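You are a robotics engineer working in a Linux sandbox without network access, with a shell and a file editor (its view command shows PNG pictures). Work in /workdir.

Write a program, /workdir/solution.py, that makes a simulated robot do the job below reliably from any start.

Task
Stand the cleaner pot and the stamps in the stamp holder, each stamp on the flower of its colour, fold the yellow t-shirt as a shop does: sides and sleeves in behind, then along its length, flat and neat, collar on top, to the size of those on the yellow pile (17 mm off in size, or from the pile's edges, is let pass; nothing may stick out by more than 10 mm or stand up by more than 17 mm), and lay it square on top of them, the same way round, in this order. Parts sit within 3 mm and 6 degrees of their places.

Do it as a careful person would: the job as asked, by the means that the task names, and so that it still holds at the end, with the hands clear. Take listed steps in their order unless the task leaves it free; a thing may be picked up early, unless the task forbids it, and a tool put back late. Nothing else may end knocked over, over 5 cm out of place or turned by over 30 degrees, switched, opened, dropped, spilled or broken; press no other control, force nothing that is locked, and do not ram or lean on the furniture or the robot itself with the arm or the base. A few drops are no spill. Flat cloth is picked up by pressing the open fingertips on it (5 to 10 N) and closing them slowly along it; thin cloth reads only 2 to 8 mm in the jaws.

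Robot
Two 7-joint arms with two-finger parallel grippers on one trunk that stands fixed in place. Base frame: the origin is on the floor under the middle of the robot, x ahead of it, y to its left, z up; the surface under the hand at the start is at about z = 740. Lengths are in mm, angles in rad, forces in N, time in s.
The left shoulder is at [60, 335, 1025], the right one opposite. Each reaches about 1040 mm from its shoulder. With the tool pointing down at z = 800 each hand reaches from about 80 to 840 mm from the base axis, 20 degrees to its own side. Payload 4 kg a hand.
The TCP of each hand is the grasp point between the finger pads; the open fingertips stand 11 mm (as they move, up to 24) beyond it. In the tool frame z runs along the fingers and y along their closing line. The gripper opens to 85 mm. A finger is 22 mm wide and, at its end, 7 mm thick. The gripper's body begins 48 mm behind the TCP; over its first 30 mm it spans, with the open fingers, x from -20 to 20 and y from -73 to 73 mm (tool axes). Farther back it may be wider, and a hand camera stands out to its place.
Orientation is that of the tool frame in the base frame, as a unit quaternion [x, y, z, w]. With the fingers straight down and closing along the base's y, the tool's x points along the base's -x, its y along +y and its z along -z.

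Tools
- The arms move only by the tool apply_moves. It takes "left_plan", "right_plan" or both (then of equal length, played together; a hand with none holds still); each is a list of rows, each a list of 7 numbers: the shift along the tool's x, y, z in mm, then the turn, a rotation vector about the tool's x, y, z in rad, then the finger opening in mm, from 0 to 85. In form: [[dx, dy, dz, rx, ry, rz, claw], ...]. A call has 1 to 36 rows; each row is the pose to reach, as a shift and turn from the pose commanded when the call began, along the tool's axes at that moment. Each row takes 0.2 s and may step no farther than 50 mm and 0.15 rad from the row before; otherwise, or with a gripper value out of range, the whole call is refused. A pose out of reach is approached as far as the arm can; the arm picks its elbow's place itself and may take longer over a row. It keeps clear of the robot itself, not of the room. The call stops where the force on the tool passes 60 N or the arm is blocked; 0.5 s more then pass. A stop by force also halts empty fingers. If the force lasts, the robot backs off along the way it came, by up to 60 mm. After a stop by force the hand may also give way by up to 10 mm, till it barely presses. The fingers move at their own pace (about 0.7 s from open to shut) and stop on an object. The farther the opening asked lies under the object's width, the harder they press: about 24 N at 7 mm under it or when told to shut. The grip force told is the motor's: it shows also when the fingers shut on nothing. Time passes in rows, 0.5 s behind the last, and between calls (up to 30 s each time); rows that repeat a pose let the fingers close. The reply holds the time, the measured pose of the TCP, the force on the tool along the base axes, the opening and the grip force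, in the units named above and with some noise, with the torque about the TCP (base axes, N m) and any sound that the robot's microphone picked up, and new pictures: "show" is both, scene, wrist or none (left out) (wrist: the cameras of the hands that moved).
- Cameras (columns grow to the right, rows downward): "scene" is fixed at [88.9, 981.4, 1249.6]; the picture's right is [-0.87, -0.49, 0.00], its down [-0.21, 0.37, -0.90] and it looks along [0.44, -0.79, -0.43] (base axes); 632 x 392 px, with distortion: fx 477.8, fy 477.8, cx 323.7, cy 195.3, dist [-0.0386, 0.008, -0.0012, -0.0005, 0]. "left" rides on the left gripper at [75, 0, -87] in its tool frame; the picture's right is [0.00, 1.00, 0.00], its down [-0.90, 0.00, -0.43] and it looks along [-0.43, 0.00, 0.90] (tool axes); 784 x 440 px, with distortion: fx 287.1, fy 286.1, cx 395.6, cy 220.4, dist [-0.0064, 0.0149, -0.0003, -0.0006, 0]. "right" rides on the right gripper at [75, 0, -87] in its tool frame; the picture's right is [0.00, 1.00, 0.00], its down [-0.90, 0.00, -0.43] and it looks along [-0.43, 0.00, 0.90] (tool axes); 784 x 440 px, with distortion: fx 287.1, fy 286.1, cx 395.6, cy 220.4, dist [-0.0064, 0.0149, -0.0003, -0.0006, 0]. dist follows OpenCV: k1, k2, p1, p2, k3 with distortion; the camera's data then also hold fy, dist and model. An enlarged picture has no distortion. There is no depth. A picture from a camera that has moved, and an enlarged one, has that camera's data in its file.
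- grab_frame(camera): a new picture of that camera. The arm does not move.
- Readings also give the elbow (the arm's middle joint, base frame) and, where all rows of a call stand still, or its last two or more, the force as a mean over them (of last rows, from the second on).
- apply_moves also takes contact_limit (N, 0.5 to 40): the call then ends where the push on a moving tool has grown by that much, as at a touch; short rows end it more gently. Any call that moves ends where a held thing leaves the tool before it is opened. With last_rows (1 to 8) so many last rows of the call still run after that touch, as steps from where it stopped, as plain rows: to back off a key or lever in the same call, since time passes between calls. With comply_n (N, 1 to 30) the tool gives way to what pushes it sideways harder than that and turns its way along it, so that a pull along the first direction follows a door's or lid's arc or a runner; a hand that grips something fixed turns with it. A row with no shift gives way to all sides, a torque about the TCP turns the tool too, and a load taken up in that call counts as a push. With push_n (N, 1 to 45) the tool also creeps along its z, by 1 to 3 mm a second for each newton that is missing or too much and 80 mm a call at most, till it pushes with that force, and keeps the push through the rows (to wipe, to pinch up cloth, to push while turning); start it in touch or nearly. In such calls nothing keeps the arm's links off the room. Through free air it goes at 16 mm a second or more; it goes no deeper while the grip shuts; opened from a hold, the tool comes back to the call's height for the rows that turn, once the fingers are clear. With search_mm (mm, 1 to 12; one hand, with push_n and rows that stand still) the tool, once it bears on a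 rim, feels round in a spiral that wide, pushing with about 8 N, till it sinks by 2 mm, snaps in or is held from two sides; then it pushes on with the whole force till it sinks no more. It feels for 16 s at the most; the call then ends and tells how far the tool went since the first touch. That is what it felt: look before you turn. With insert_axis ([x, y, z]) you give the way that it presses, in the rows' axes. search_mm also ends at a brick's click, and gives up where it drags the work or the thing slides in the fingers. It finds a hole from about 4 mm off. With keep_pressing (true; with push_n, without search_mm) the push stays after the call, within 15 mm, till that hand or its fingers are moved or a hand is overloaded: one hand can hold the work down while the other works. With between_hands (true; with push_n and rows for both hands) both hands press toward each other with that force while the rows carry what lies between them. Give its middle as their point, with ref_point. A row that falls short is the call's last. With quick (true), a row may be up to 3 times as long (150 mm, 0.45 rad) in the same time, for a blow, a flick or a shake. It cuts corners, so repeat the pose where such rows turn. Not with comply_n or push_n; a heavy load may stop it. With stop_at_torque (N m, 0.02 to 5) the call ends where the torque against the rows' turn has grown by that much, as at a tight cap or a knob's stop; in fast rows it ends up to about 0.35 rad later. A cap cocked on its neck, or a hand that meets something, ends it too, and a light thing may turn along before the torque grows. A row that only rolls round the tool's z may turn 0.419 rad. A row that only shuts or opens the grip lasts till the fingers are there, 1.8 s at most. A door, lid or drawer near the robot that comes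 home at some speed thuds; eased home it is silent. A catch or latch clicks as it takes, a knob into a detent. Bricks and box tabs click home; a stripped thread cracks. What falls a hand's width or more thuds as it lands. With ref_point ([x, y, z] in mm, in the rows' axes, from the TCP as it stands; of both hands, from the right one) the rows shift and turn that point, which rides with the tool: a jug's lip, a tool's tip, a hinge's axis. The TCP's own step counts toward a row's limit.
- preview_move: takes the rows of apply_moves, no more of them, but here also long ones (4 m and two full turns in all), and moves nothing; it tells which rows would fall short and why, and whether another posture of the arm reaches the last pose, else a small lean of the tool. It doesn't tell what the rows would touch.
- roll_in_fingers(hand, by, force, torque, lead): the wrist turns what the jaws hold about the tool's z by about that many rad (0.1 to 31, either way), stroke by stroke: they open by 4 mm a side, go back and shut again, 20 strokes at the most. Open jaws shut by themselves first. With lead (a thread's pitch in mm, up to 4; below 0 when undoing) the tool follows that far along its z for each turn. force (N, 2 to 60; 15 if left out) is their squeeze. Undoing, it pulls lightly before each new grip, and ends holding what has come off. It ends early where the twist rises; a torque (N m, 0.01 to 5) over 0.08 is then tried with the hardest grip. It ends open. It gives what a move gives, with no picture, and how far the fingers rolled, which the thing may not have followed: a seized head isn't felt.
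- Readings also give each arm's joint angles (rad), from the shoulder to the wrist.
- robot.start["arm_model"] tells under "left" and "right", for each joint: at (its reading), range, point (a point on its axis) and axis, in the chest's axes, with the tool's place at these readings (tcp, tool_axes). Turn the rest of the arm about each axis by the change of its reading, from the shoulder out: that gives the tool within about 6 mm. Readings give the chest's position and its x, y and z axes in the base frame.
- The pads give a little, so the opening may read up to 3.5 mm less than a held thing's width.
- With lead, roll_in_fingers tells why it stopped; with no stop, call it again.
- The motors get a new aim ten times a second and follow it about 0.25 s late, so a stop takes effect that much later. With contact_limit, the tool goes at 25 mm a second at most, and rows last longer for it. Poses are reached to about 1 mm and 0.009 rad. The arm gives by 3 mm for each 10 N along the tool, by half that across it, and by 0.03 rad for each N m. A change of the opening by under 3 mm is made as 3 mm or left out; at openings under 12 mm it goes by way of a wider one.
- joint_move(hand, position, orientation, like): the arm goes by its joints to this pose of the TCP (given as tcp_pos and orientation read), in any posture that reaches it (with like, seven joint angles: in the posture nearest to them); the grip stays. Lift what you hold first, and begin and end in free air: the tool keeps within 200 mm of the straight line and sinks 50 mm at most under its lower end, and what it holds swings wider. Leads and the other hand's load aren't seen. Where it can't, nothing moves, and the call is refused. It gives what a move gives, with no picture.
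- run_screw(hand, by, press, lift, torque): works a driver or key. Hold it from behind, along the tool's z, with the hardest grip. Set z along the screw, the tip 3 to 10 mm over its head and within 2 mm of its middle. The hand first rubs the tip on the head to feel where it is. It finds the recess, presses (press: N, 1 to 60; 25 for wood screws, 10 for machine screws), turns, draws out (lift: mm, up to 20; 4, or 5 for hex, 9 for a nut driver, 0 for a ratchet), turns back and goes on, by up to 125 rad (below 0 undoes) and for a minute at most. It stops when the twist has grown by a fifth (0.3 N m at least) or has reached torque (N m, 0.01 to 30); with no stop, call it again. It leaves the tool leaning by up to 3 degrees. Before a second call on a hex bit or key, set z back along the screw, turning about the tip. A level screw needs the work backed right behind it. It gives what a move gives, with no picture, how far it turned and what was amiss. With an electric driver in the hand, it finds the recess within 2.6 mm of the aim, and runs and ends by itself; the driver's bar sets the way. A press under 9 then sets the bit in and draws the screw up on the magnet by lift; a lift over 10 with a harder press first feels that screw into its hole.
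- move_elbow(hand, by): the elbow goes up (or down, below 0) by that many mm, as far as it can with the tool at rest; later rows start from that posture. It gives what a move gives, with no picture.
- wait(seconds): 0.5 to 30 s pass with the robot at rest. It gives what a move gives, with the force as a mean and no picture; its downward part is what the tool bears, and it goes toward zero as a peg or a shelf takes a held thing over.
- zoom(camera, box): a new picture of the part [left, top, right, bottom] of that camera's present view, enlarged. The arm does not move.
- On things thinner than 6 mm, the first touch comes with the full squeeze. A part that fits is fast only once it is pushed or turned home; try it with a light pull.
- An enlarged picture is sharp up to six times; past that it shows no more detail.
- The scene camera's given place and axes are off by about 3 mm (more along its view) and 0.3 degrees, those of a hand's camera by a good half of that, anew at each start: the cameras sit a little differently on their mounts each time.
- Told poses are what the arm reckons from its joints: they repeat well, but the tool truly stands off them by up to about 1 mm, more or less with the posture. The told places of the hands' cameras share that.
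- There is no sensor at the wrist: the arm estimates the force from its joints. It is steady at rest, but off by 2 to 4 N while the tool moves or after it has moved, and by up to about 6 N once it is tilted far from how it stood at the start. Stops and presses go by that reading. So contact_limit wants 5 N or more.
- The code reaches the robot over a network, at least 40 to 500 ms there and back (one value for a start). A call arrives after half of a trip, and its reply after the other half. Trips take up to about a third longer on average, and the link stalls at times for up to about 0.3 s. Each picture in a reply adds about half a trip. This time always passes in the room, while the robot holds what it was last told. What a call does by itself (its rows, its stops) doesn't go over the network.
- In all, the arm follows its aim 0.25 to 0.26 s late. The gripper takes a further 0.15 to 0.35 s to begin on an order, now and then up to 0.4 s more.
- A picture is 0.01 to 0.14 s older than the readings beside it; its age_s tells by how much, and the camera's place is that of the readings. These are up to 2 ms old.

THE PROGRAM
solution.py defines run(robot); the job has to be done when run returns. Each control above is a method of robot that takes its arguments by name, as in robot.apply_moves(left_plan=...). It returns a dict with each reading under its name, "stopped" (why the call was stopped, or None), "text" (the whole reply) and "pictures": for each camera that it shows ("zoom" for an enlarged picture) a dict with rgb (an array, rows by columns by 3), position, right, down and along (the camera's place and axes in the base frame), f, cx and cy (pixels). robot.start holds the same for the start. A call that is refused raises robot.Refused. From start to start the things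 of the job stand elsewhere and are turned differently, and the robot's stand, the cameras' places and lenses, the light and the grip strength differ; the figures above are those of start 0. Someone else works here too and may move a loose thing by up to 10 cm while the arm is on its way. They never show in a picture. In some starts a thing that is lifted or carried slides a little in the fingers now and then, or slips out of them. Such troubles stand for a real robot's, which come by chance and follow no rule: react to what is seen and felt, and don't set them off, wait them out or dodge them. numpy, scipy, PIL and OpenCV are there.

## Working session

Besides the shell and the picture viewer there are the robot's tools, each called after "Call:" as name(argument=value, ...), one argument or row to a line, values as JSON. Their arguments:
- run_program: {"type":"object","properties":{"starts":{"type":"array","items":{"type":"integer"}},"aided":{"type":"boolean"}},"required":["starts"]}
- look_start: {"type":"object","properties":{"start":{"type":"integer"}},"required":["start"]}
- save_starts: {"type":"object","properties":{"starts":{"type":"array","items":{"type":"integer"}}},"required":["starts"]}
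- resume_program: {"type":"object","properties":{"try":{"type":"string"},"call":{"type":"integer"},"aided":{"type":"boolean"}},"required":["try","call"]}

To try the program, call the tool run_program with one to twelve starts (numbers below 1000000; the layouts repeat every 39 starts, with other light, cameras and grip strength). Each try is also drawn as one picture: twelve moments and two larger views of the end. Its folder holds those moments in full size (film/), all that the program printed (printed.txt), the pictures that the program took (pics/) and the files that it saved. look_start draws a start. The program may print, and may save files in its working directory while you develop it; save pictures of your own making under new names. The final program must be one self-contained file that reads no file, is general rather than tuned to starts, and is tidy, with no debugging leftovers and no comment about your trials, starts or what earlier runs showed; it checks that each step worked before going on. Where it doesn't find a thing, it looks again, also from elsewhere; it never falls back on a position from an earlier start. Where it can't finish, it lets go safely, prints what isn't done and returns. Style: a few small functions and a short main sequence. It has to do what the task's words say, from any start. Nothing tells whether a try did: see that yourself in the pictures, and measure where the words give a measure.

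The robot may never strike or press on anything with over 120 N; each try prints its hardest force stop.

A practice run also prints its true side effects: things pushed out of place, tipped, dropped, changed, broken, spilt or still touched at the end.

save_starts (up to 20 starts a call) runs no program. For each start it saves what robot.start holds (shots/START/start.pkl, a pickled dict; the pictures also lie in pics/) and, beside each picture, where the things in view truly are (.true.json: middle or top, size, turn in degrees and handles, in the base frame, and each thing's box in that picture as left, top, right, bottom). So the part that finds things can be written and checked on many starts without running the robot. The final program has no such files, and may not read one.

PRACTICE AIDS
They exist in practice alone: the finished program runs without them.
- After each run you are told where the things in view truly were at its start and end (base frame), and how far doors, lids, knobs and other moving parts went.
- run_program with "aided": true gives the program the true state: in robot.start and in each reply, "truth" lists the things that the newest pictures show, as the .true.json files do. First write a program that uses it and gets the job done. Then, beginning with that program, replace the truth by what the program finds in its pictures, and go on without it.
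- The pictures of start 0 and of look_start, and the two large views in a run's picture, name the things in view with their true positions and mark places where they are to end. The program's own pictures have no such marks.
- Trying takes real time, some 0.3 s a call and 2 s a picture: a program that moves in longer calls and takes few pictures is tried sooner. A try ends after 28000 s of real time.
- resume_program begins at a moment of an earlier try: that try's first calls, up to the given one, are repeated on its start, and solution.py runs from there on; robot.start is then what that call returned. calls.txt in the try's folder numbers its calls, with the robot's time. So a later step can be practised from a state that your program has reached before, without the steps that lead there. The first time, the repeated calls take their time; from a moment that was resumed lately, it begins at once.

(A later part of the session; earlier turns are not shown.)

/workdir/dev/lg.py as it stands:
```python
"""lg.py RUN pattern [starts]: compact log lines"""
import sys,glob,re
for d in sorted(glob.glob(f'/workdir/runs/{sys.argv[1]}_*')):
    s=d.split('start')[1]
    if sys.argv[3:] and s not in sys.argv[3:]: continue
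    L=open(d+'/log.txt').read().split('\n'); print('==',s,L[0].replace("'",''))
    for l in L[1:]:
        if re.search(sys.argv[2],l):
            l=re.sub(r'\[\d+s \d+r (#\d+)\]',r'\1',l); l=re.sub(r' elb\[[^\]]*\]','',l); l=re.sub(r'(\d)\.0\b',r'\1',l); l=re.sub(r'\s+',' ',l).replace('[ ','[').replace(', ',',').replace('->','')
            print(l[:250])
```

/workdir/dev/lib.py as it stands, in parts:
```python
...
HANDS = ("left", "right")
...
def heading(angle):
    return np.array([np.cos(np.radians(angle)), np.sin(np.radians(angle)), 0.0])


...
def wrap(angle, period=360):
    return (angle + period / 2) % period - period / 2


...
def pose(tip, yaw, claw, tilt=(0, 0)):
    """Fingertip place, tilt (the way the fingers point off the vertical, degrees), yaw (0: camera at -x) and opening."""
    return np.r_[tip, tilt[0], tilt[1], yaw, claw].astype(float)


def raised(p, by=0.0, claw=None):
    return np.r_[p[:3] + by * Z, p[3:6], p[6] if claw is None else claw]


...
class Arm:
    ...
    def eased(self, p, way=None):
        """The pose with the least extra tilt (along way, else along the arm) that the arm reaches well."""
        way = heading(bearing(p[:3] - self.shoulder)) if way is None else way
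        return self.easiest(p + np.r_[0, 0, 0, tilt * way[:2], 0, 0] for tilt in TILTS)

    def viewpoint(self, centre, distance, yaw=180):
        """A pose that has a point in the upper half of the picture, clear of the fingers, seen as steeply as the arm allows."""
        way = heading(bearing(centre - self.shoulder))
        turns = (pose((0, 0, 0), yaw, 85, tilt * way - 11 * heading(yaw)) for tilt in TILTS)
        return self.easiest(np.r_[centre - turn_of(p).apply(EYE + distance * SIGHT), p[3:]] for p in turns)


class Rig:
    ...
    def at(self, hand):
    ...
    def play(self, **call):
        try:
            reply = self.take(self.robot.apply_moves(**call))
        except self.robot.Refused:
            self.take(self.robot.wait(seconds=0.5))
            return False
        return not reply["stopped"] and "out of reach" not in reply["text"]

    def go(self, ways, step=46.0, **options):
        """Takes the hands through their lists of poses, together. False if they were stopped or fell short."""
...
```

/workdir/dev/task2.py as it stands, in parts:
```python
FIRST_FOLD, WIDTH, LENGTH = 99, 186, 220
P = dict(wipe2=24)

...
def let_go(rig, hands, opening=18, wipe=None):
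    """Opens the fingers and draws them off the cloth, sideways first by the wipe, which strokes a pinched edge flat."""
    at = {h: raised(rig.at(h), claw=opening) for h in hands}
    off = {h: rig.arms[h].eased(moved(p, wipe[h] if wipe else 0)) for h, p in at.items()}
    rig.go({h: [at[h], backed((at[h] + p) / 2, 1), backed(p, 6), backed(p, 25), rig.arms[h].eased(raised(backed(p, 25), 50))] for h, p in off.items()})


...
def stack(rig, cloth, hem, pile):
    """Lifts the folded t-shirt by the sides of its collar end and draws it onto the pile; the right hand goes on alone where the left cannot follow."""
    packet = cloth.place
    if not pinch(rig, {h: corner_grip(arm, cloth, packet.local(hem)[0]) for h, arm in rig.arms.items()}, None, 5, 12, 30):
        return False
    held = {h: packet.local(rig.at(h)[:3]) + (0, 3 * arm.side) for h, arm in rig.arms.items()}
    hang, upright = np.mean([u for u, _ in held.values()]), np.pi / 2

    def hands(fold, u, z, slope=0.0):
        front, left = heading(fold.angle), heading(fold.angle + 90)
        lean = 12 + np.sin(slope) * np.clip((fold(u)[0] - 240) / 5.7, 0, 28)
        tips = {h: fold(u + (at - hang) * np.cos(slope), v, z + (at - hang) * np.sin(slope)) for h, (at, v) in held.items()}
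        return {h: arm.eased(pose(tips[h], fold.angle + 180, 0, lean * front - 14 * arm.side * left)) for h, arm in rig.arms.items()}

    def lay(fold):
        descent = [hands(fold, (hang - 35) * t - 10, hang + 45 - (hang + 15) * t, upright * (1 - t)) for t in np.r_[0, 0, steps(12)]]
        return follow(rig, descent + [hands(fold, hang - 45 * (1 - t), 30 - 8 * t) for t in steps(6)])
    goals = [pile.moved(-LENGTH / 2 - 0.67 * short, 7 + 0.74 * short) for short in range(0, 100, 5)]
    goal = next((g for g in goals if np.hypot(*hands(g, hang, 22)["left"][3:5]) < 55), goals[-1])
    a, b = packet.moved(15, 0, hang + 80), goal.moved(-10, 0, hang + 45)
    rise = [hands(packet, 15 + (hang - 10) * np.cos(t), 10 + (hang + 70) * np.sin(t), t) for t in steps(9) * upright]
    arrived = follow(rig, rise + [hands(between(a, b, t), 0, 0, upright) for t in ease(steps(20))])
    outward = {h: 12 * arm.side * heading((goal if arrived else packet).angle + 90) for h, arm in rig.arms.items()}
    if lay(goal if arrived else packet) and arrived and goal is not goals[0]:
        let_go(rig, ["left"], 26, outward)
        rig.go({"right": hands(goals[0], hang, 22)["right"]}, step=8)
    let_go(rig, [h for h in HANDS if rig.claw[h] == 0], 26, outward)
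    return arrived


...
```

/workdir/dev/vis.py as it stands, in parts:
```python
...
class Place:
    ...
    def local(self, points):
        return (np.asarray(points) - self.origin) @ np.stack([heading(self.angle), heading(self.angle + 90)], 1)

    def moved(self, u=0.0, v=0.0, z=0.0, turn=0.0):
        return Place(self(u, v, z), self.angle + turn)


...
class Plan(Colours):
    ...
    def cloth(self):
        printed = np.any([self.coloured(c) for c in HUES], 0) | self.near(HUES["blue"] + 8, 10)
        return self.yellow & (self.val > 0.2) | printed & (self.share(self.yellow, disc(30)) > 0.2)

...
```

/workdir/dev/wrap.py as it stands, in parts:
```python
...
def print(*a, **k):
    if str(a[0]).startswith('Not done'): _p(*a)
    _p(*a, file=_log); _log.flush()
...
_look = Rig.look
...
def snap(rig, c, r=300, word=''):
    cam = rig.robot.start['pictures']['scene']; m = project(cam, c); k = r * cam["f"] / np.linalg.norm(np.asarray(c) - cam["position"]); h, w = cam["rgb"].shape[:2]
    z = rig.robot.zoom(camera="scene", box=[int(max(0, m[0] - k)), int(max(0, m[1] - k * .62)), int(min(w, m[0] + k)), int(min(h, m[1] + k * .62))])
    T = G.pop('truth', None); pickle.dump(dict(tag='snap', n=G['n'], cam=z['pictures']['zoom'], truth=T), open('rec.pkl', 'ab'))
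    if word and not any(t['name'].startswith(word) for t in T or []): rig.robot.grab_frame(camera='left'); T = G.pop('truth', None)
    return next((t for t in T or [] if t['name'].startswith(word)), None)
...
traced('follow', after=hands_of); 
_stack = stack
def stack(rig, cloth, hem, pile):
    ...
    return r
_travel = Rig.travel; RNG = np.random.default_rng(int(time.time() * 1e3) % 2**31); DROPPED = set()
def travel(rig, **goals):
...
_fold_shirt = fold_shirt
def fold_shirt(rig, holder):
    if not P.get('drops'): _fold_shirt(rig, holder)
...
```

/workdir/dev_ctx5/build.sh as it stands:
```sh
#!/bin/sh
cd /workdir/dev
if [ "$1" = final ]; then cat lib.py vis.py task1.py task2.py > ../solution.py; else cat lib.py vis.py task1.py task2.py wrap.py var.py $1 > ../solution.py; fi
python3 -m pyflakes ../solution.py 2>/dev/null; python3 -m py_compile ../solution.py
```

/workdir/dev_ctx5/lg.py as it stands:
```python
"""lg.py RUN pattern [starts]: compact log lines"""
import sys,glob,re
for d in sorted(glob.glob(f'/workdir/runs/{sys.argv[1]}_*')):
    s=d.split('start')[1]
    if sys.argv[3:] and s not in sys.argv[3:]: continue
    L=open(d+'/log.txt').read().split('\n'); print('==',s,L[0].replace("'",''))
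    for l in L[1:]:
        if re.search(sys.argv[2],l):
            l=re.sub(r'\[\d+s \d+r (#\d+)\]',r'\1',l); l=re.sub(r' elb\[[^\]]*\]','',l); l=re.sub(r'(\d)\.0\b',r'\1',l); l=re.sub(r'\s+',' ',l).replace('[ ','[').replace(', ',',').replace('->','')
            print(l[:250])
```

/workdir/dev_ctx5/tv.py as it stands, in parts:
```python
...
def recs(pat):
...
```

View /workdir/viz/s.png

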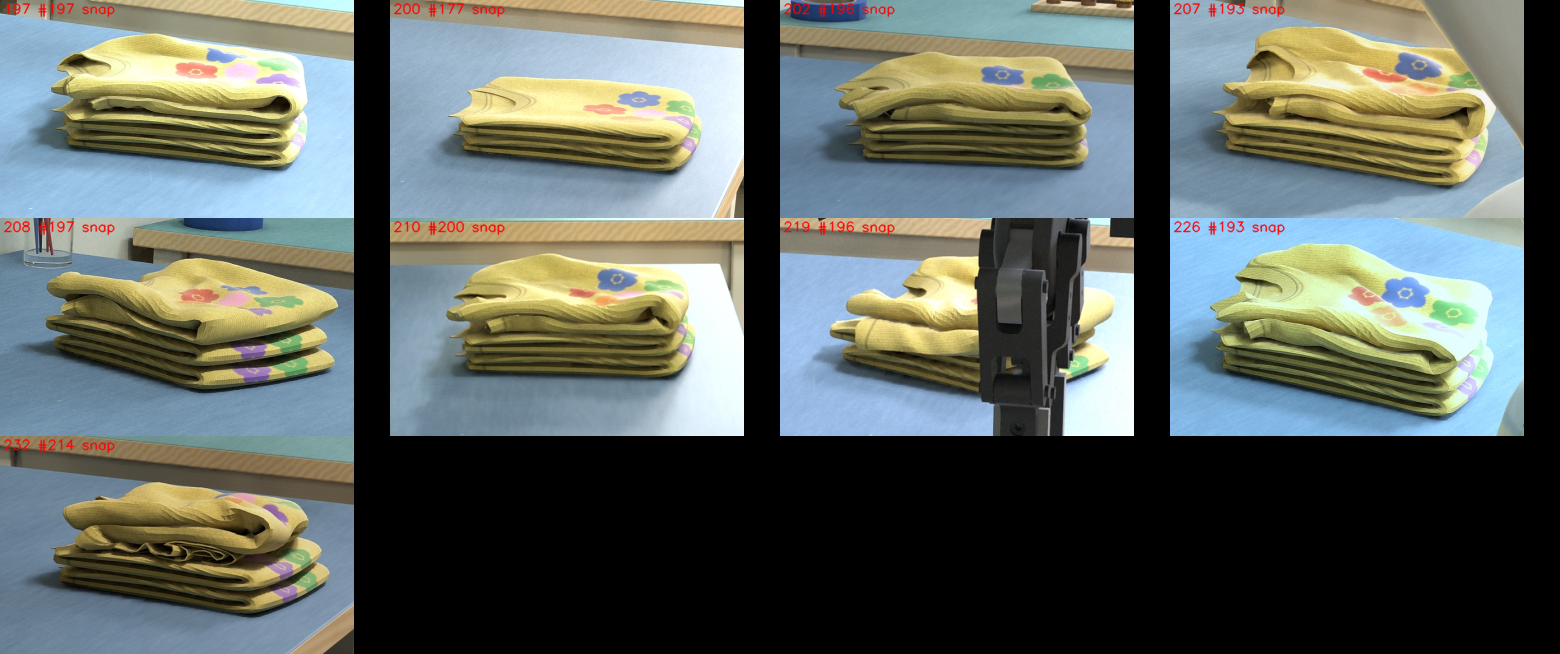

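```bash
cd /workdir && python3 - <<'E'
exec(open('/workdir/dev/tv.py').read())
for d,r in recs('019_start210'):
    t=r['T'].get('yellow')
    if t and r['tag'].endswith(('measure','fold_shirt','find_shirt')): print(r['n'],r['tag'][-12:],t['top_z'],t.get('centre'),t.get('size'))
    if r['tag'].endswith('fold_shirt') and t: last=r
print(last['T']['yellow']); print(last['T']['folded'])
E
tail -n 14 runs/019_start210/log.txt | cut -c1-260; python3 dev/lg.py 019 'measure' | grep -o 'u [-0-9]*\.\.2[0-9][0-9] .*' | sed 's/ v .*ends/ ends/' | cut -c1-120
```

```text
159 t/find_shirt 748.0 [626.0, -49.0, 742.0] None
168 hirt/measure 766.0 [507.0, -40.0, 744.0] None
176 hirt/measure 768.0 [480.0, -38.0, 747.0] None
184 hirt/measure 776.0 [477.0, 112.0, 751.0] None
198 fold_shirt 821.0 [519.0, -456.0, 793.0] None
{'name': 'yellow t-shirt', 'centre': [519.0, -456.0, 793.0], 'corners': [[632.0, -369.0, 799.0], [431.0, -356.0, 799.0], [416.0, -545.0, 785.0], [621.0, -553.0, 799.0]], 'top_z': 821.0, 'own_corners': [[608.0, -433.0, 791.0], [600.0, -508.0, 791.0], [546.0, -425.0, 789.0], [554.0, -507.0, 794.0]], 'lies_open': 0.28, 'neck': [632.0, -462.0, 783.0]}
{'name': 'folded yellow t-shirt', 'centre': [530.0, -450.0, 771.0], 'size': [189.0, 229.0, 21.0], 'yaw': -96.0, 'tilt': 0, 'foot_top_z': [761.0, 782.0]}
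[290s 643r #168] lies_flat  -> True 
[300s 694r #171] holds  -> True l aim[ 0.  0. 90. 36.] got[-15.3  -0.6   2.4] w3.1 elb[ 407  319 1262] r aim[  0.   0. 254.  36.] got[-14.4   4.6   2.2] w3.1 elb[ 464 -332 1141]
[304s 735r #172] follow  -> True l[531.4 176.1 746.8  18.7   7.1  89.9] w2.7 r[ 459.8 -139.5  754.6   19.5   -9.8  254.2] w2.7
[315s 766r #176] measure  -> Cloth P(471.5,189.5,740,-88.0) area 77951 u -1..431 v 14:-90..85 107:-89..91 200:-92..94 293:-92..93 386:-93..91 ends -74:3..424 0:0..423 74:-7..423 [768.0]
[315s 766r #176] is_strip  -> True 
[326s 826r #179] holds  -> True r aim[ -0.1   4.  182.   40. ] got[ 1.3 18.9  0.1] w4.1 elb[ 392 -405 1270] l aim[  9.8   0.2 157.   40. ] got[10.9 15.1  1.6] w3.1 elb[ 262   31 1239]
[331s 883r #180] follow  -> True l[412.9 203.2 758.   12.2   6.7 206.8] w3.1 r[543.6 203.1 757.4   0.    4.8 182.1] w4.1
[343s 919r #184] measure  -> Cloth P(483.0,13.2,740,94.2) area 36363 u 0..218 v 15:-97..97 55:-95..95 94:-95..94 133:-93..95 173:-95..94 ends -74:1..213 0:34..212 74:7..211 [776.0]
[361s 1098r #187] holds  -> True l aim[ 11.6   5.9 274.2  64. ] got[ 7.  -1.5  1.5] w8.2 elb[ 235  156 1366] r aim[-12.8  10.1 274.2  64. ] got[-5.6  2.9  2.7] w8.2 elb[ 424 -130 1091]
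[370s 1264r #189] follow  -> True l[ 410.5 -376.1  975.3   38.5  -17.2  175.6] w6.5 r[ 400.2 -504.3  979.2   40.5   11.2  175.6] w6.8
hang [ -65.8  -51.   -97.9   75.8 -207.7   82.2 -185.1 -103.6] [1019. 1026.  872.  864.] [array([-124.5,   63.6]), array([-124.7,  -65. ])]
[375s 1364r #191] follow  -> True l[ 574.1 -387.6  804.    19.   -26.4  175.2] w6.8 r[ 571.9 -520.1  805.3   13.4   12.9  175.5] w7.1
laid [  89.7  -90.    82.2   82.  -104.7   85.3 -104.8 -104.3] [824. 841. 802. 788.] [array([39.5, 65. ]), array([ 47.7, -67.3])]
onpile [  95.7   88.1 -105.7   85.3 -105.8 -104.3   99.2  -96.2] hem [ 76.8  22.4  74.7 -53. ] neck [103.   -4.6] 821.0 [[530.0, -450.0, 771.0], -96.0, 0]
u -0..218 ends -74:-2..218 0:70..205 74:2..205 [775]
u 0..232 ends -74:6..231 0:0..222 74:2..215 [773]
u 0..222 ends -74:-0..215 0:69..216 74:1..211 [773]
u -0..210 ends -74:7..208 0:33..202 74:-2..207 [778]
u 0..225 ends -74:1..226 0:68..214 74:1..207 [774]
u 0..218 ends -74:1..213 0:34..212 74:7..211 [776]
u 0..221 ends -74:1..218 0:38..215 74:5..212 [778]
u 0..217 ends -74:-1..212 0:38..211 74:3..209 [771]
u 0..220 ends -74:2..218 0:68..208 74:-0..203 [781]
```

```bash
cd /workdir && python3 - <<'E'
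p='dev/task2.py'; s=open(p).read()
s=s.replace('P = dict(wipe2=24)','P = dict(wipe2=24, z4=22, open4=26, wipe4=12)')
old=s[s.index("    outward = {h: 12"):s.index("def fold_shirt")]
new='''    end = goal if arrived else packet

    def put_down(which, fold):
        down = {h: p for h, p in hands(fold, hang, P["z4"]).items() if h in which}
        rig.go({h: raised(p, 11 * np.sin(np.radians(abs(p[3:5] @ heading(fold.angle)[:2]))) - 2) for h, p in down.items()}, step=8)
        let_go(rig, which, P["open4"], {h: P["wipe4"] * rig.arms[h].side * heading(fold.angle + 90) for h in which})
    if lay(end) and arrived and goal is not goals[0]:
        let_go(rig, ["left"], 26, dict(left=12 * heading(goal.angle + 90)))
        rig.go({"right": hands(goals[0], hang, 24)["right"]}, step=8)
        put_down(["right"], goals[0])
    else:
        put_down(HANDS, end)
    return arrived


'''
s=s.replace(old,new); open(p,'w').write(s)

p='dev/wrap.py'; s=open(p).read()
old=s[s.index("_stack = stack"):s.index("_travel = Rig.travel")]
new='''def stereo(rig, hand, centre, tag, radius=160, yaw=180):
    arm = rig.arms[hand]; p = arm.viewpoint(centre, 330, yaw); cams = []
    for d in ((0, 0, 0), (-20, 60, 0), (-20, -60, 0), (-70, 0, 0)):
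        rig.travel(**{hand: arm.eased(moved(p, d))}); cams.append(_look(rig, hand, centre, radius))
    T = G.pop('truth', None); pickle.dump(dict(tag=tag, n=G['n'], cams=cams, centre=centre, truth=T), open('stereo.pkl', 'ab'))
    t = next((t for t in T or [] if t['name'].startswith('yellow')), None); print('stereo', tag, t and t['top_z'])
_fold_length = fold_length
def fold_length(rig, cloth, attempt):
    if P.get('stereo') and not attempt: stereo(rig, 'right', cloth.place(320, 0, 10), 'strip')
    return _fold_length(rig, cloth, attempt)
_stack = stack
def stack(rig, cloth, hem, pile):
    global follow
    f = follow
    if P.get('stereo'): stereo(rig, 'left', cloth.place(110, 0, 20), 'packet')
    def g(rig, path):
        r = f(rig, path)
        t = snap(rig, pile(-100, 0, 90) if len(path) > 20 else pile(0, 0, 20), 220, 'yellow')
        if t: print('hang' if len(path) > 20 else 'laid', pile.local(t['corners']).ravel(), np.array(t['corners'])[:, 2], [pile.local(rig.at(h)[:3]) for h in HANDS])
        return r
    follow = g; r = _stack(rig, cloth, hem, pile); follow = f; G['pile'] = pile
    if r and P.get('stereo'):
        rig.travel(); onpile(rig, pile, 'first'); stereo(rig, 'right', pile(0, 0, 30), 'pile')
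        if P.get('pat'): pat(rig, pile); rig.travel(); onpile(rig, pile, 'patted'); stereo(rig, 'right', pile(0, 0, 30), 'patted')
    return r
def onpile(rig, pile, tag):
    t = snap(rig, pile(), 170, 'yellow')
    if t: print(tag, pile.local(t['corners']).ravel(), 'hem', pile.local(t['own_corners'][:2]).ravel(), 'neck', pile.local(t['neck']), t['top_z'])
def pat(rig, pile):
    arm = rig.arms['right']; force, opening = P['pat']
    for v in (-62, 62):
        p = arm.eased(pose(pile(75, v, 50), pile.angle + 180, 0)); rig.travel(right=raised(p, 40)); rig.go({'right': p})
        rig.play(push_n=force, right_plan=[[0] * 7] * 12); a = rig.at('right')
        rig.claw['right'] = opening; rig.go({'right': [raised(a, claw=opening)] * 2 + [raised(a, 40, opening)]}); print('pat', pile.local(a[:3]), a[2:5])
'''
s=s.replace(old,new); open(p,'w').write(s)
E
cat > dev/var.py <<'E'
_A = dict(z4=22, open4=26, wipe4=12); _B = dict(z4=17, open4=44, wipe4=0); _C = dict(z4=13, open4=44, wipe4=0); _D = dict(z4=16, open4=30, wipe4=14)
VAR = {n: dict((_A, _B, _C, _D)[i % 4], stereo=1, pat=((10, 0), (8, 36), (20, 0))[i % 3]) for i, n in enumerate((1, 3, 4, 6, 8, 9, 10, 11, 14, 16, 17, 18))}
E
sh dev/build.sh && python3 dev/mock.py 1 3 4 6 8 9 10 11 14 16 17 18 2>&1 | cut -c1-250; python3 -c "print([273+n for n in (1, 3, 4, 6, 8, 9, 10, 11, 14, 16, 17, 18)])"
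```

```text
1 (626, 51) [ 546. -329.] t 283 {'fold_length/swing/play..near': 10, 'fold_length/let_go/play..near': 7, 'measure/view/travel/play..near': 6, 'stack/play.left.roll': 1}
3 (576, -99) [ 496. -479.] t 282 {'fold_length/swing/play..near': 0, 'stack/play.left.roll': 6}
4 (626, -99) [ 575. -456.] t 284 {'fold_length/swing/play..near': 0, 'stack/pinch/pinch/play.right.strain': 0, 'stack/play.left.roll': 6}
6 (576, -99) [ 496. -479.] t 279 {'fold_length/swing/play..near': 0, 'stack/play.left.roll': 6}
8 (526, 1) [ 415. -313.] t 282 {'fold_length/swing/play..near': 10, 'fold_length/let_go/play..near': 9, 'measure/view/travel/play..near': 9, 'stack/play.left.roll': 1}
9 (569, 41) [ 455. -300.] t 264 {'fold_length/swing/play..near': 13, 'fold_length/let_go/play..near': 11, 'measure/view/travel/play..near': 10}
10 (526, -49) [ 446. -429.] t 261 {'fold_length/swing/play..near': 1, 'stack/play.left.roll': 4}
11 (576, -99) [ 496. -479.] t 282 {'stack/play.left.roll': 6}
14 (626, -49) [ 546. -429.] t 280 {'fold_length/swing/play..near': 1, 'stack/play.left.roll': 4}
16 (576, -99) [ 496. -479.] t 259 {'advance/insert/insert/pick/play.left.strain': 7, 'advance/insert/insert/pick/lift/play.left.strain': 7, 'fold_length/swing/play..near': 0, 'stack/pinch/pinch/play.right.strain': 0, 'stack/play.left.roll': 6}
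17 (576, -99) [ 519. -502.] t 278 {'stack/pinch/pinch/play.right.strain': 1, 'stack/play.left.roll': 6}
18 (676, 1) [ 591. -323.] t 281 {'fold_length/swing/play..near': 11, 'fold_length/let_go/play..near': 8, 'measure/view/travel/play..near': 7}
[274, 276, 277, 279, 281, 282, 283, 284, 287, 289, 290, 291]
```

Call:
run_program(
  starts=[274,276,277,279,281,282,283,284,287,289,290,291],
  aided=true,
)

```text
start 274: the program ran to its end; ended at 238 s after 133 calls; force stops 0; side effects: none; picture: runs/022_start274/film.png
truly, at the start (base frame, mm): red fabric stamp middle [552.0, 621.0, 764.0], turned -97.0 degrees; blue fabric stamp middle [535.0, 309.0, 764.0], turned -13.0 degrees; green fabric stamp middle [416.0, 479.0, 764.0], turned 108.0 degrees; purple fabric stamp middle [510.0, 553.0, 764.0], turned 53.0 degrees; pink fabric stamp middle [425.0, 325.0, 764.0], turned -80.0 degrees; orange fabric stamp middle [439.0, 386.0, 764.0], turned -85.0 degrees; cleaner pot middle [807.0, -294.0, 769.0], turned 95.0 degrees; yellow t-shirt middle [626.0, 51.0, 742.0], its own corners (two of the hem, then the upper outer ends) [[371.0, 179.0, 742.0], [423.0, -150.0, 742.0], [779.0, -181.0, 743.0], [700.0, 318.0, 743.0]], the middle of its top edge [826.0, 83.0, 742.0], 100% lying open; stamp holder middle [671.0, 450.0, 751.0], turned -90.0 degrees; folded yellow t-shirt middle [558.0, -306.0, 771.0], turned -108.0 degrees; folded yellow t-shirt middle [553.0, -312.0, 750.0], turned -111.0 degrees
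truly, at the end (base frame, mm): red fabric stamp middle [552.0, 621.0, 764.0], turned -97.0 degrees; blue fabric stamp middle [535.0, 309.0, 764.0], turned -13.0 degrees; green fabric stamp middle [416.0, 479.0, 764.0], turned 108.0 degrees; purple fabric stamp middle [510.0, 553.0, 764.0], turned 53.0 degrees; pink fabric stamp middle [425.0, 325.0, 764.0], turned -80.0 degrees; orange fabric stamp middle [439.0, 386.0, 764.0], turned -85.0 degrees; cleaner pot middle [759.0, -244.0, 769.0], turned 94.0 degrees; yellow t-shirt middle [626.0, 51.0, 742.0], its own corners (two of the hem, then the upper outer ends) [[371.0, 179.0, 742.0], [423.0, -150.0, 742.0], [779.0, -181.0, 743.0], [700.0, 318.0, 743.0]], the middle of its top edge [826.0, 83.0, 742.0], 100% lying open; folded yellow t-shirt middle [558.0, -306.0, 771.0], turned -108.0 degrees; stamp holder middle [671.0, 450.0, 751.0], turned -90.0 degrees; folded yellow t-shirt middle [553.0, -312.0, 750.0], turned -111.0 degrees
Not done: the cleaner pot is not in the holder

start 276: the program ran to its end; ended at 432 s after 249 calls; force stops 0; side effects: none; picture: runs/022_start276/film.png
truly, at the start (base frame, mm): red fabric stamp middle [386.0, 388.0, 764.0], turned -47.0 degrees; blue fabric stamp middle [375.0, 150.0, 764.0], turned -99.0 degrees; green fabric stamp middle [383.0, 327.0, 764.0], turned -172.0 degrees; purple fabric stamp middle [469.0, 428.0, 764.0], turned -92.0 degrees; pink fabric stamp middle [495.0, 108.0, 764.0], turned -91.0 degrees; orange fabric stamp middle [398.0, 213.0, 764.0], turned -67.0 degrees; cleaner pot middle [784.0, -455.0, 769.0], turned -42.0 degrees; yellow t-shirt middle [576.0, -99.0, 742.0], its own corners (two of the hem,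 then the upper outer ends) [[321.0, 29.0, 742.0], [373.0, -300.0, 742.0], [729.0, -330.0, 743.0], [650.0, 168.0, 743.0]], the middle of its top edge [776.0, -67.0, 742.0], 100% lying open; stamp holder middle [621.0, 300.0, 751.0], turned -90.0 degrees; leaflet middle [911.0, 314.0, 873.0], turned -96.0 degrees
truly, at the end (base frame, mm): red fabric stamp middle [554.0, 358.0, 777.0], turned -90.0 degrees; blue fabric stamp middle [554.0, 300.0, 777.0], turned -90.0 degrees; green fabric stamp middle [554.0, 243.0, 777.0], turned -90.0 degrees; purple fabric stamp middle [621.0, 359.0, 777.0], turned -90.0 degrees; pink fabric stamp middle [620.0, 301.0, 777.0], turned -90.0 degrees; orange fabric stamp middle [620.0, 242.0, 777.0], turned -90.0 degrees; cleaner pot middle [682.0, 301.0, 782.0], turned 90.0 degrees; yellow t-shirt middle [484.0, -541.0, 792.0], its own corners (two of the hem, then the upper outer ends) [[542.0, -469.0, 787.0], [568.0, -542.0, 790.0], [494.0, -476.0, 791.0], [539.0, -570.0, 795.0]], the middle of its top edge [594.0, -492.0, 783.0], 29% lying open; folded yellow t-shirt middle [495.0, -541.0, 771.0], turned -67.0 degrees; folded yellow t-shirt middle [497.0, -550.0, 750.0], turned -69.0 degrees; stamp holder middle [619.0, 300.0, 751.0], turned -90.0 degrees

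start 277: the program ran to its end; ended at 466 s after 249 calls; force stops 0; side effects: none; picture: runs/022_start277/film.png
truly, at the start (base frame, mm): red fabric stamp middle [401.0, 403.0, 764.0], turned -86.0 degrees; blue fabric stamp middle [425.0, 159.0, 764.0], turned -100.0 degrees; green fabric stamp middle [417.0, 335.0, 764.0], turned -52.0 degrees; purple fabric stamp middle [488.0, 391.0, 764.0], turned -159.0 degrees; pink fabric stamp middle [427.0, 251.0, 764.0], turned 51.0 degrees; orange fabric stamp middle [535.0, 279.0, 764.0], turned -125.0 degrees; cleaner pot middle [792.0, -491.0, 769.0], turned -177.0 degrees; yellow t-shirt middle [626.0, -99.0, 742.0], its own corners (two of the hem, then the upper outer ends) [[371.0, 29.0, 742.0], [423.0, -300.0, 742.0], [779.0, -331.0, 743.0], [700.0, 168.0, 743.0]], the middle of its top edge [826.0, -67.0, 742.0], 100% lying open; stamp holder middle [671.0, 300.0, 751.0], turned -90.0 degrees
truly, at the end (base frame, mm): red fabric stamp middle [606.0, 358.0, 777.0], turned -90.0 degrees; blue fabric stamp middle [605.0, 300.0, 777.0], turned -90.0 degrees; green fabric stamp middle [605.0, 243.0, 777.0], turned -90.0 degrees; purple fabric stamp middle [672.0, 358.0, 777.0], turned -91.0 degrees; pink fabric stamp middle [671.0, 300.0, 777.0], turned 90.0 degrees; orange fabric stamp middle [672.0, 242.0, 777.0], turned -90.0 degrees; cleaner pot middle [733.0, 300.0, 782.0], turned -92.0 degrees; yellow t-shirt middle [572.0, -448.0, 793.0], its own corners (two of the hem, then the upper outer ends) [[652.0, -400.0, 786.0], [652.0, -494.0, 790.0], [591.0, -411.0, 787.0], [618.0, -493.0, 798.0]], the middle of its top edge [692.0, -450.0, 783.0], 29% lying open; folded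 yellow t-shirt middle [576.0, -456.0, 771.0], turned -90.0 degrees; folded yellow t-shirt middle [574.0, -465.0, 750.0], turned -93.0 degrees

start 279: the program ran to its end; ended at 473 s after 288 calls; force stops 0; side effects: none; picture: runs/022_start279/film.png
truly, at the start (base frame, mm): red fabric stamp middle [352.0, 396.0, 764.0], turned -97.0 degrees; blue fabric stamp middle [451.0, 151.0, 764.0], turned -98.0 degrees; green fabric stamp middle [356.0, 333.0, 764.0], turned -43.0 degrees; purple fabric stamp middle [451.0, 404.0, 764.0], turned -104.0 degrees; pink fabric stamp middle [384.0, 230.0, 764.0], turned -79.0 degrees; orange fabric stamp middle [446.0, 334.0, 764.0], turned -118.0 degrees; cleaner pot middle [739.0, -493.0, 769.0], turned -120.0 degrees; yellow t-shirt middle [576.0, -99.0, 742.0], its own corners (two of the hem, then the upper outer ends) [[321.0, 29.0, 742.0], [373.0, -300.0, 742.0], [729.0, -330.0, 743.0], [650.0, 168.0, 743.0]], the middle of its top edge [776.0, -67.0, 742.0], 100% lying open; stamp holder middle [621.0, 300.0, 751.0], turned -90.0 degrees; folded yellow t-shirt middle [512.0, -522.0, 771.0], turned -76.0 degrees
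truly, at the end (base frame, mm): red fabric stamp middle [556.0, 358.0, 777.0], turned -89.0 degrees; blue fabric stamp middle [555.0, 301.0, 777.0], turned -90.0 degrees; green fabric stamp middle [555.0, 243.0, 777.0], turned -89.0 degrees; purple fabric stamp middle [620.0, 359.0, 777.0], turned -90.0 degrees; pink fabric stamp middle [621.0, 302.0, 777.0], turned -90.0 degrees; orange fabric stamp middle [621.0, 243.0, 777.0], turned -90.0 degrees; cleaner pot middle [682.0, 301.0, 782.0], turned -43.0 degrees; yellow t-shirt middle [499.0, -517.0, 793.0], its own corners (two of the hem, then the upper outer ends) [[569.0, -472.0, 789.0], [584.0, -535.0, 790.0], [524.0, -462.0, 791.0], [560.0, -548.0, 797.0]], the middle of its top edge [614.0, -486.0, 783.0], 29% lying open; folded yellow t-shirt middle [512.0, -522.0, 771.0], turned -76.0 degrees; folded yellow t-shirt middle [514.0, -524.0, 750.0], turned -78.0 degrees; stamp holder middle [620.0, 301.0, 751.0], turned -90.0 degrees

start 281: the program ran to its end; ended at 480 s after 256 calls; force stops 0; side effects: none; picture: runs/022_start281/film.png
truly, at the start (base frame, mm): red fabric stamp middle [445.0, 577.0, 764.0], turned -95.0 degrees; blue fabric stamp middle [391.0, 245.0, 764.0], turned -133.0 degrees; green fabric stamp middle [346.0, 413.0, 764.0], turned -51.0 degrees; purple fabric stamp middle [433.0, 495.0, 764.0], turned -89.0 degrees; pink fabric stamp middle [393.0, 314.0, 764.0], turned -69.0 degrees; orange fabric stamp middle [326.0, 301.0, 764.0], turned -8.0 degrees; cleaner pot middle [791.0, -247.0, 769.0], turned -76.0 degrees; yellow t-shirt middle [526.0, 1.0, 742.0], its own corners (two of the hem, then the upper outer ends) [[271.0, 129.0, 742.0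], [323.0, -200.0, 742.0], [679.0, -230.0, 743.0], [600.0, 268.0, 743.0]], the middle of its top edge [726.0, 33.0, 742.0], 100% lying open; stamp holder middle [571.0, 400.0, 751.0], turned -90.0 degrees; folded yellow t-shirt middle [415.0, -313.0, 771.0], turned -89.0 degrees; folded yellow t-shirt middle [414.0, -322.0, 750.0], turned -92.0 degrees; leaflet middle [839.0, 390.0, 873.0], turned -89.0 degrees
truly, at the end (base frame, mm): red fabric stamp middle [505.0, 459.0, 777.0], turned -90.0 degrees; blue fabric stamp middle [505.0, 400.0, 777.0], turned -90.0 degrees; green fabric stamp middle [506.0, 343.0, 777.0], turned -90.0 degrees; purple fabric stamp middle [571.0, 458.0, 777.0], turned -90.0 degrees; pink fabric stamp middle [572.0, 400.0, 777.0], turned -90.0 degrees; orange fabric stamp middle [571.0, 342.0, 777.0], turned -90.0 degrees; cleaner pot middle [633.0, 401.0, 782.0], turned 17.0 degrees; yellow t-shirt middle [410.0, -310.0, 795.0], its own corners (two of the hem, then the upper outer ends) [[489.0, -281.0, 786.0], [487.0, -351.0, 789.0], [416.0, -283.0, 791.0], [455.0, -357.0, 796.0]], the middle of its top edge [524.0, -302.0, 783.0], 28% lying open; stamp holder middle [571.0, 400.0, 751.0], turned -90.0 degrees; folded yellow t-shirt middle [415.0, -313.0, 771.0], turned -89.0 degrees; folded yellow t-shirt middle [414.0, -322.0, 750.0], turned -92.0 degrees

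start 282: the program ran to its end; ended at 398 s after 232 calls; force stops 0; side effects: none; picture: runs/022_start282/film.png
truly, at the start (base frame, mm): red fabric stamp middle [433.0, 594.0, 764.0], turned -115.0 degrees; blue fabric stamp middle [475.0, 264.0, 764.0], turned -114.0 degrees; green fabric stamp middle [403.0, 470.0, 764.0], turned -24.0 degrees; purple fabric stamp middle [491.0, 566.0, 764.0], turned -96.0 degrees; pink fabric stamp middle [384.0, 315.0, 764.0], turned -96.0 degrees; orange fabric stamp middle [414.0, 384.0, 764.0], turned -4.0 degrees; cleaner pot middle [656.0, -252.0, 769.0], turned 79.0 degrees; yellow t-shirt middle [569.0, 41.0, 742.0], its own corners (two of the hem, then the upper outer ends) [[314.0, 168.0, 742.0], [367.0, -160.0, 742.0], [723.0, -190.0, 743.0], [642.0, 308.0, 743.0]], the middle of its top edge [769.0, 73.0, 742.0], 100% lying open; stamp holder middle [621.0, 450.0, 751.0], turned -90.0 degrees; folded yellow t-shirt middle [455.0, -300.0, 771.0], turned -90.0 degrees; folded yellow t-shirt middle [454.0, -309.0, 750.0], turned -92.0 degrees
truly, at the end (base frame, mm): red fabric stamp middle [555.0, 508.0, 777.0], turned -90.0 degrees; blue fabric stamp middle [556.0, 451.0, 777.0], turned -90.0 degrees; green fabric stamp middle [555.0, 393.0, 777.0], turned -90.0 degrees; purple fabric stamp middle [622.0, 509.0, 777.0], turned -90.0 degrees; pink fabric stamp middle [622.0, 450.0, 777.0], turned -90.0 degrees; orange fabric stamp middle [621.0, 393.0, 777.0], turned -90.0 degrees; cleaner pot middle [685.0, 451.0, 782.0], turned 123.0 degrees; yellow t-shirt middle [461.0, -304.0, 794.0], its own corners (two of the hem, then the upper outer ends) [[544.0, -260.0, 783.0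], [541.0, -345.0, 786.0], [451.0, -285.0, 786.0], [511.0, -353.0, 797.0]], the middle of its top edge [564.0, -305.0, 783.0], 29% lying open; stamp holder middle [621.0, 450.0, 751.0], turned -90.0 degrees; folded yellow t-shirt middle [455.0, -300.0, 771.0], turned -90.0 degrees; folded yellow t-shirt middle [454.0, -309.0, 750.0], turned -92.0 degrees

start 283: the program ran to its end; ended at 483 s after 232 calls; force stops 0; side effects: none; picture: runs/022_start283/film.png
truly, at the start (base frame, mm): red fabric stamp middle [376.0, 505.0, 764.0], turned -51.0 degrees; blue fabric stamp middle [411.0, 181.0, 764.0], turned 60.0 degrees; green fabric stamp middle [346.0, 387.0, 764.0], turned -67.0 degrees; purple fabric stamp middle [523.0, 484.0, 764.0], turned -75.0 degrees; pink fabric stamp middle [323.0, 141.0, 764.0], turned -59.0 degrees; orange fabric stamp middle [403.0, 274.0, 764.0], turned -74.0 degrees; cleaner pot middle [567.0, -309.0, 769.0], turned 175.0 degrees; yellow t-shirt middle [526.0, -49.0, 742.0], its own corners (two of the hem, then the upper outer ends) [[271.0, 79.0, 742.0], [323.0, -250.0, 742.0], [679.0, -280.0, 743.0], [600.0, 218.0, 743.0]], the middle of its top edge [726.0, -17.0, 742.0], 100% lying open; stamp holder middle [571.0, 350.0, 751.0], turned -90.0 degrees; leaflet middle [848.0, 291.0, 873.0], turned -87.0 degrees
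truly, at the end (base frame, mm): red fabric stamp middle [505.0, 407.0, 777.0], turned -90.0 degrees; blue fabric stamp middle [505.0, 351.0, 777.0], turned 90.0 degrees; green fabric stamp middle [505.0, 292.0, 777.0], turned -90.0 degrees; purple fabric stamp middle [571.0, 409.0, 777.0], turned -90.0 degrees; pink fabric stamp middle [572.0, 351.0, 777.0], turned -90.0 degrees; orange fabric stamp middle [572.0, 292.0, 777.0], turned -90.0 degrees; cleaner pot middle [635.0, 350.0, 782.0], turned -133.0 degrees; yellow t-shirt middle [469.0, -469.0, 793.0], its own corners (two of the hem, then the upper outer ends) [[555.0, -446.0, 789.0], [543.0, -528.0, 789.0], [503.0, -426.0, 792.0], [502.0, -523.0, 795.0]], the middle of its top edge [585.0, -491.0, 783.0], 29% lying open; folded yellow t-shirt middle [475.0, -477.0, 771.0], turned -98.0 degrees; folded yellow t-shirt middle [472.0, -491.0, 750.0], turned -101.0 degrees; stamp holder middle [571.0, 350.0, 751.0], turned -90.0 degrees

start 284: the program ran to its end; ended at 496 s after 274 calls; force stops 0; side effects: none; picture: runs/022_start284/film.png
truly, at the start (base frame, mm): red fabric stamp middle [349.0, 375.0, 764.0], turned -81.0 degrees; blue fabric stamp middle [471.0, 157.0, 764.0], turned -85.0 degrees; green fabric stamp middle [455.0, 217.0, 764.0], turned -21.0 degrees; purple fabric stamp middle [525.0, 432.0, 764.0], turned -116.0 degrees; pink fabric stamp middle [360.0, 231.0, 764.0], turned -72.0 degrees; orange fabric stamp middle [427.0, 297.0, 764.0], turned -138.0 degrees; cleaner pot middle [694.0, -467.0, 769.0], turned 31.0 degrees; yellow t-shirt middle [576.0, -99.0, 742.0], its own corners (two of the hem, then the upper outer ends) [[321.0, 29.0,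 742.0], [373.0, -300.0, 742.0], [729.0, -330.0, 743.0], [650.0, 168.0, 743.0]], the middle of its top edge [776.0, -67.0, 742.0], 100% lying open; stamp holder middle [621.0, 300.0, 751.0], turned -90.0 degrees
truly, at the end (base frame, mm): red fabric stamp middle [556.0, 359.0, 777.0], turned -90.0 degrees; blue fabric stamp middle [555.0, 301.0, 777.0], turned -90.0 degrees; green fabric stamp middle [555.0, 243.0, 777.0], turned -89.0 degrees; purple fabric stamp middle [622.0, 359.0, 777.0], turned -90.0 degrees; pink fabric stamp middle [621.0, 300.0, 777.0], turned -90.0 degrees; orange fabric stamp middle [621.0, 243.0, 777.0], turned -90.0 degrees; cleaner pot middle [683.0, 301.0, 782.0], turned 133.0 degrees; yellow t-shirt middle [496.0, -540.0, 792.0], its own corners (two of the hem, then the upper outer ends) [[588.0, -537.0, 788.0], [547.0, -621.0, 790.0], [544.0, -514.0, 790.0], [521.0, -601.0, 794.0]], the middle of its top edge [603.0, -590.0, 783.0], 30% lying open; folded yellow t-shirt middle [499.0, -545.0, 771.0], turned -112.0 degrees; folded yellow t-shirt middle [493.0, -548.0, 750.0], turned -115.0 degrees; stamp holder middle [621.0, 300.0, 751.0], turned -90.0 degrees

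start 287: the program ran to its end; ended at 540 s after 288 calls; force stops 0; side effects: none; picture: runs/022_start287/film.png
truly, at the start (base frame, mm): red fabric stamp middle [415.0, 442.0, 764.0], turned -93.0 degrees; blue fabric stamp middle [608.0, 207.0, 764.0], turned -110.0 degrees; green fabric stamp middle [535.0, 271.0, 764.0], turned -53.0 degrees; purple fabric stamp middle [591.0, 502.0, 764.0], turned -129.0 degrees; pink fabric stamp middle [551.0, 169.0, 764.0], turned -83.0 degrees; orange fabric stamp middle [443.0, 301.0, 764.0], turned -123.0 degrees; cleaner pot middle [736.0, -465.0, 769.0], turned 116.0 degrees; yellow t-shirt middle [626.0, -49.0, 742.0], its own corners (two of the hem, then the upper outer ends) [[371.0, 79.0, 742.0], [423.0, -250.0, 742.0], [779.0, -281.0, 743.0], [700.0, 218.0, 743.0]], the middle of its top edge [826.0, -17.0, 742.0], 100% lying open; stamp holder middle [671.0, 350.0, 751.0], turned -90.0 degrees; leaflet middle [952.0, 255.0, 873.0], turned -88.0 degrees
truly, at the end (base frame, mm): red fabric stamp middle [605.0, 409.0, 777.0], turned -89.0 degrees; blue fabric stamp middle [604.0, 351.0, 777.0], turned -89.0 degrees; green fabric stamp middle [604.0, 293.0, 777.0], turned -90.0 degrees; purple fabric stamp middle [669.0, 408.0, 777.0], turned -90.0 degrees; pink fabric stamp middle [671.0, 351.0, 777.0], turned -90.0 degrees; orange fabric stamp middle [670.0, 292.0, 777.0], turned -90.0 degrees; cleaner pot middle [732.0, 351.0, 782.0], turned -153.0 degrees; yellow t-shirt middle [528.0, -475.0, 793.0], its own corners (two of the hem, then the upper outer ends) [[604.0, -415.0, 788.0], [612.0, -502.0, 790.0], [548.0, -432.0, 788.0], [574.0, -514.0, 795.0]], the middle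 of its top edge [642.0, -465.0, 783.0], 29% lying open; folded yellow t-shirt middle [534.0, -474.0, 771.0], turned -83.0 degrees; folded yellow t-shirt middle [536.0, -478.0, 750.0], turned -86.0 degrees; stamp holder middle [670.0, 350.0, 751.0], turned -90.0 degrees

start 289: the program ran to its end; ended at 433 s after 249 calls; force stops 0; side effects: none; picture: runs/022_start289/film.png
truly, at the start (base frame, mm): red fabric stamp middle [379.0, 442.0, 764.0], turned -121.0 degrees; blue fabric stamp middle [528.0, 156.0, 764.0], turned -112.0 degrees; green fabric stamp middle [354.0, 324.0, 764.0], turned -50.0 degrees; purple fabric stamp middle [554.0, 431.0, 764.0], turned -99.0 degrees; pink fabric stamp middle [436.0, 240.0, 764.0], turned -96.0 degrees; orange fabric stamp middle [486.0, 366.0, 764.0], turned -117.0 degrees; cleaner pot middle [597.0, -353.0, 769.0], turned 53.0 degrees; yellow t-shirt middle [576.0, -99.0, 742.0], its own corners (two of the hem, then the upper outer ends) [[321.0, 29.0, 742.0], [373.0, -300.0, 742.0], [729.0, -330.0, 743.0], [650.0, 168.0, 743.0]], the middle of its top edge [776.0, -67.0, 742.0], 100% lying open; stamp holder middle [621.0, 300.0, 751.0], turned -90.0 degrees
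truly, at the end (base frame, mm): red fabric stamp middle [556.0, 359.0, 777.0], turned -90.0 degrees; blue fabric stamp middle [555.0, 300.0, 777.0], turned -90.0 degrees; green fabric stamp middle [555.0, 242.0, 777.0], turned -90.0 degrees; purple fabric stamp middle [623.0, 358.0, 777.0], turned -89.0 degrees; pink fabric stamp middle [621.0, 300.0, 777.0], turned -90.0 degrees; orange fabric stamp middle [622.0, 243.0, 777.0], turned -90.0 degrees; cleaner pot middle [683.0, 300.0, 782.0], turned 148.0 degrees; yellow t-shirt middle [490.0, -561.0, 793.0], its own corners (two of the hem, then the upper outer ends) [[554.0, -510.0, 788.0], [578.0, -586.0, 790.0], [502.0, -519.0, 789.0], [552.0, -595.0, 795.0]], the middle of its top edge [607.0, -531.0, 779.0], 30% lying open; folded yellow t-shirt middle [489.0, -556.0, 771.0], turned -75.0 degrees; folded yellow t-shirt middle [491.0, -559.0, 750.0], turned -77.0 degrees; stamp holder middle [621.0, 300.0, 751.0], turned -90.0 degrees

start 290: the program ran to its end; ended at 525 s after 249 calls; force stops 0; side effects: none; picture: runs/022_start290/film.png
truly, at the start (base frame, mm): red fabric stamp middle [468.0, 467.0, 764.0], turned 100.0 degrees; blue fabric stamp middle [408.0, 139.0, 764.0], turned -78.0 degrees; green fabric stamp middle [488.0, 201.0, 764.0], turned -80.0 degrees; purple fabric stamp middle [441.0, 398.0, 764.0], turned -72.0 degrees; pink fabric stamp middle [372.0, 222.0, 764.0], turned -92.0 degrees; orange fabric stamp middle [440.0, 314.0, 764.0], turned 96.0 degrees; cleaner pot middle [787.0, -431.0, 769.0], turned -119.0 degrees; yellow t-shirt middle [576.0, -99.0, 742.0], its own corners (two of the hem, then the upper outer ends) [[321.0, 29.0, 742.0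], [373.0, -300.0, 742.0], [729.0, -330.0, 743.0], [650.0, 168.0, 743.0]], the middle of its top edge [776.0, -67.0, 742.0], 100% lying open; stamp holder middle [621.0, 300.0, 751.0], turned -90.0 degrees
truly, at the end (base frame, mm): red fabric stamp middle [556.0, 357.0, 777.0], turned 90.0 degrees; blue fabric stamp middle [556.0, 300.0, 777.0], turned -90.0 degrees; green fabric stamp middle [555.0, 242.0, 777.0], turned -90.0 degrees; purple fabric stamp middle [622.0, 358.0, 777.0], turned -90.0 degrees; pink fabric stamp middle [621.0, 300.0, 777.0], turned -90.0 degrees; orange fabric stamp middle [622.0, 242.0, 777.0], turned 90.0 degrees; cleaner pot middle [683.0, 300.0, 782.0], turned 9.0 degrees; yellow t-shirt middle [514.0, -503.0, 793.0], its own corners (two of the hem, then the upper outer ends) [[598.0, -485.0, 786.0], [587.0, -568.0, 789.0], [533.0, -475.0, 791.0], [554.0, -556.0, 794.0]], the middle of its top edge [635.0, -523.0, 783.0], 30% lying open; folded yellow t-shirt middle [519.0, -502.0, 771.0], turned -98.0 degrees; folded yellow t-shirt middle [516.0, -516.0, 750.0], turned -100.0 degrees; stamp holder middle [621.0, 300.0, 751.0], turned -90.0 degrees

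start 291: the program ran to its end; ended at 514 s after 272 calls; force stops 0; side effects: none; picture: runs/022_start291/film.png
truly, at the start (base frame, mm): red fabric stamp middle [503.0, 541.0, 764.0], turned -95.0 degrees; blue fabric stamp middle [629.0, 238.0, 764.0], turned 128.0 degrees; green fabric stamp middle [539.0, 335.0, 764.0], turned -84.0 degrees; purple fabric stamp middle [582.0, 519.0, 764.0], turned -68.0 degrees; pink fabric stamp middle [475.0, 227.0, 764.0], turned -52.0 degrees; orange fabric stamp middle [524.0, 400.0, 764.0], turned 150.0 degrees; cleaner pot middle [912.0, -284.0, 769.0], turned 169.0 degrees; yellow t-shirt middle [676.0, 1.0, 742.0], its own corners (two of the hem, then the upper outer ends) [[421.0, 129.0, 742.0], [473.0, -200.0, 742.0], [829.0, -231.0, 743.0], [750.0, 268.0, 743.0]], the middle of its top edge [876.0, 33.0, 742.0], 100% lying open; folded yellow t-shirt middle [591.0, -323.0, 771.0], turned -75.0 degrees; stamp holder middle [721.0, 400.0, 751.0], turned -90.0 degrees; folded yellow t-shirt middle [593.0, -326.0, 750.0], turned -78.0 degrees
truly, at the end (base frame, mm): red fabric stamp middle [654.0, 459.0, 777.0], turned -90.0 degrees; blue fabric stamp middle [654.0, 400.0, 777.0], turned 90.0 degrees; green fabric stamp middle [654.0, 342.0, 777.0], turned -90.0 degrees; purple fabric stamp middle [720.0, 458.0, 777.0], turned -90.0 degrees; pink fabric stamp middle [721.0, 400.0, 777.0], turned -90.0 degrees; orange fabric stamp middle [720.0, 341.0, 777.0], turned 90.0 degrees; cleaner pot middle [781.0, 400.0, 782.0], turned 168.0 degrees; yellow t-shirt middle [592.0, -322.0, 794.0], its own corners (two of the hem, then the upper outer ends) [[649.0, -259.0, 791.0],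 [675.0, -332.0, 790.0], [589.0, -281.0, 790.0], [649.0, -360.0, 795.0]], the middle of its top edge [680.0, -289.0, 783.0], 28% lying open; folded yellow t-shirt middle [591.0, -323.0, 771.0], turned -75.0 degrees; folded yellow t-shirt middle [593.0, -326.0, 750.0], turned -78.0 degrees; stamp holder middle [720.0, 400.0, 751.0], turned -90.0 degrees
```

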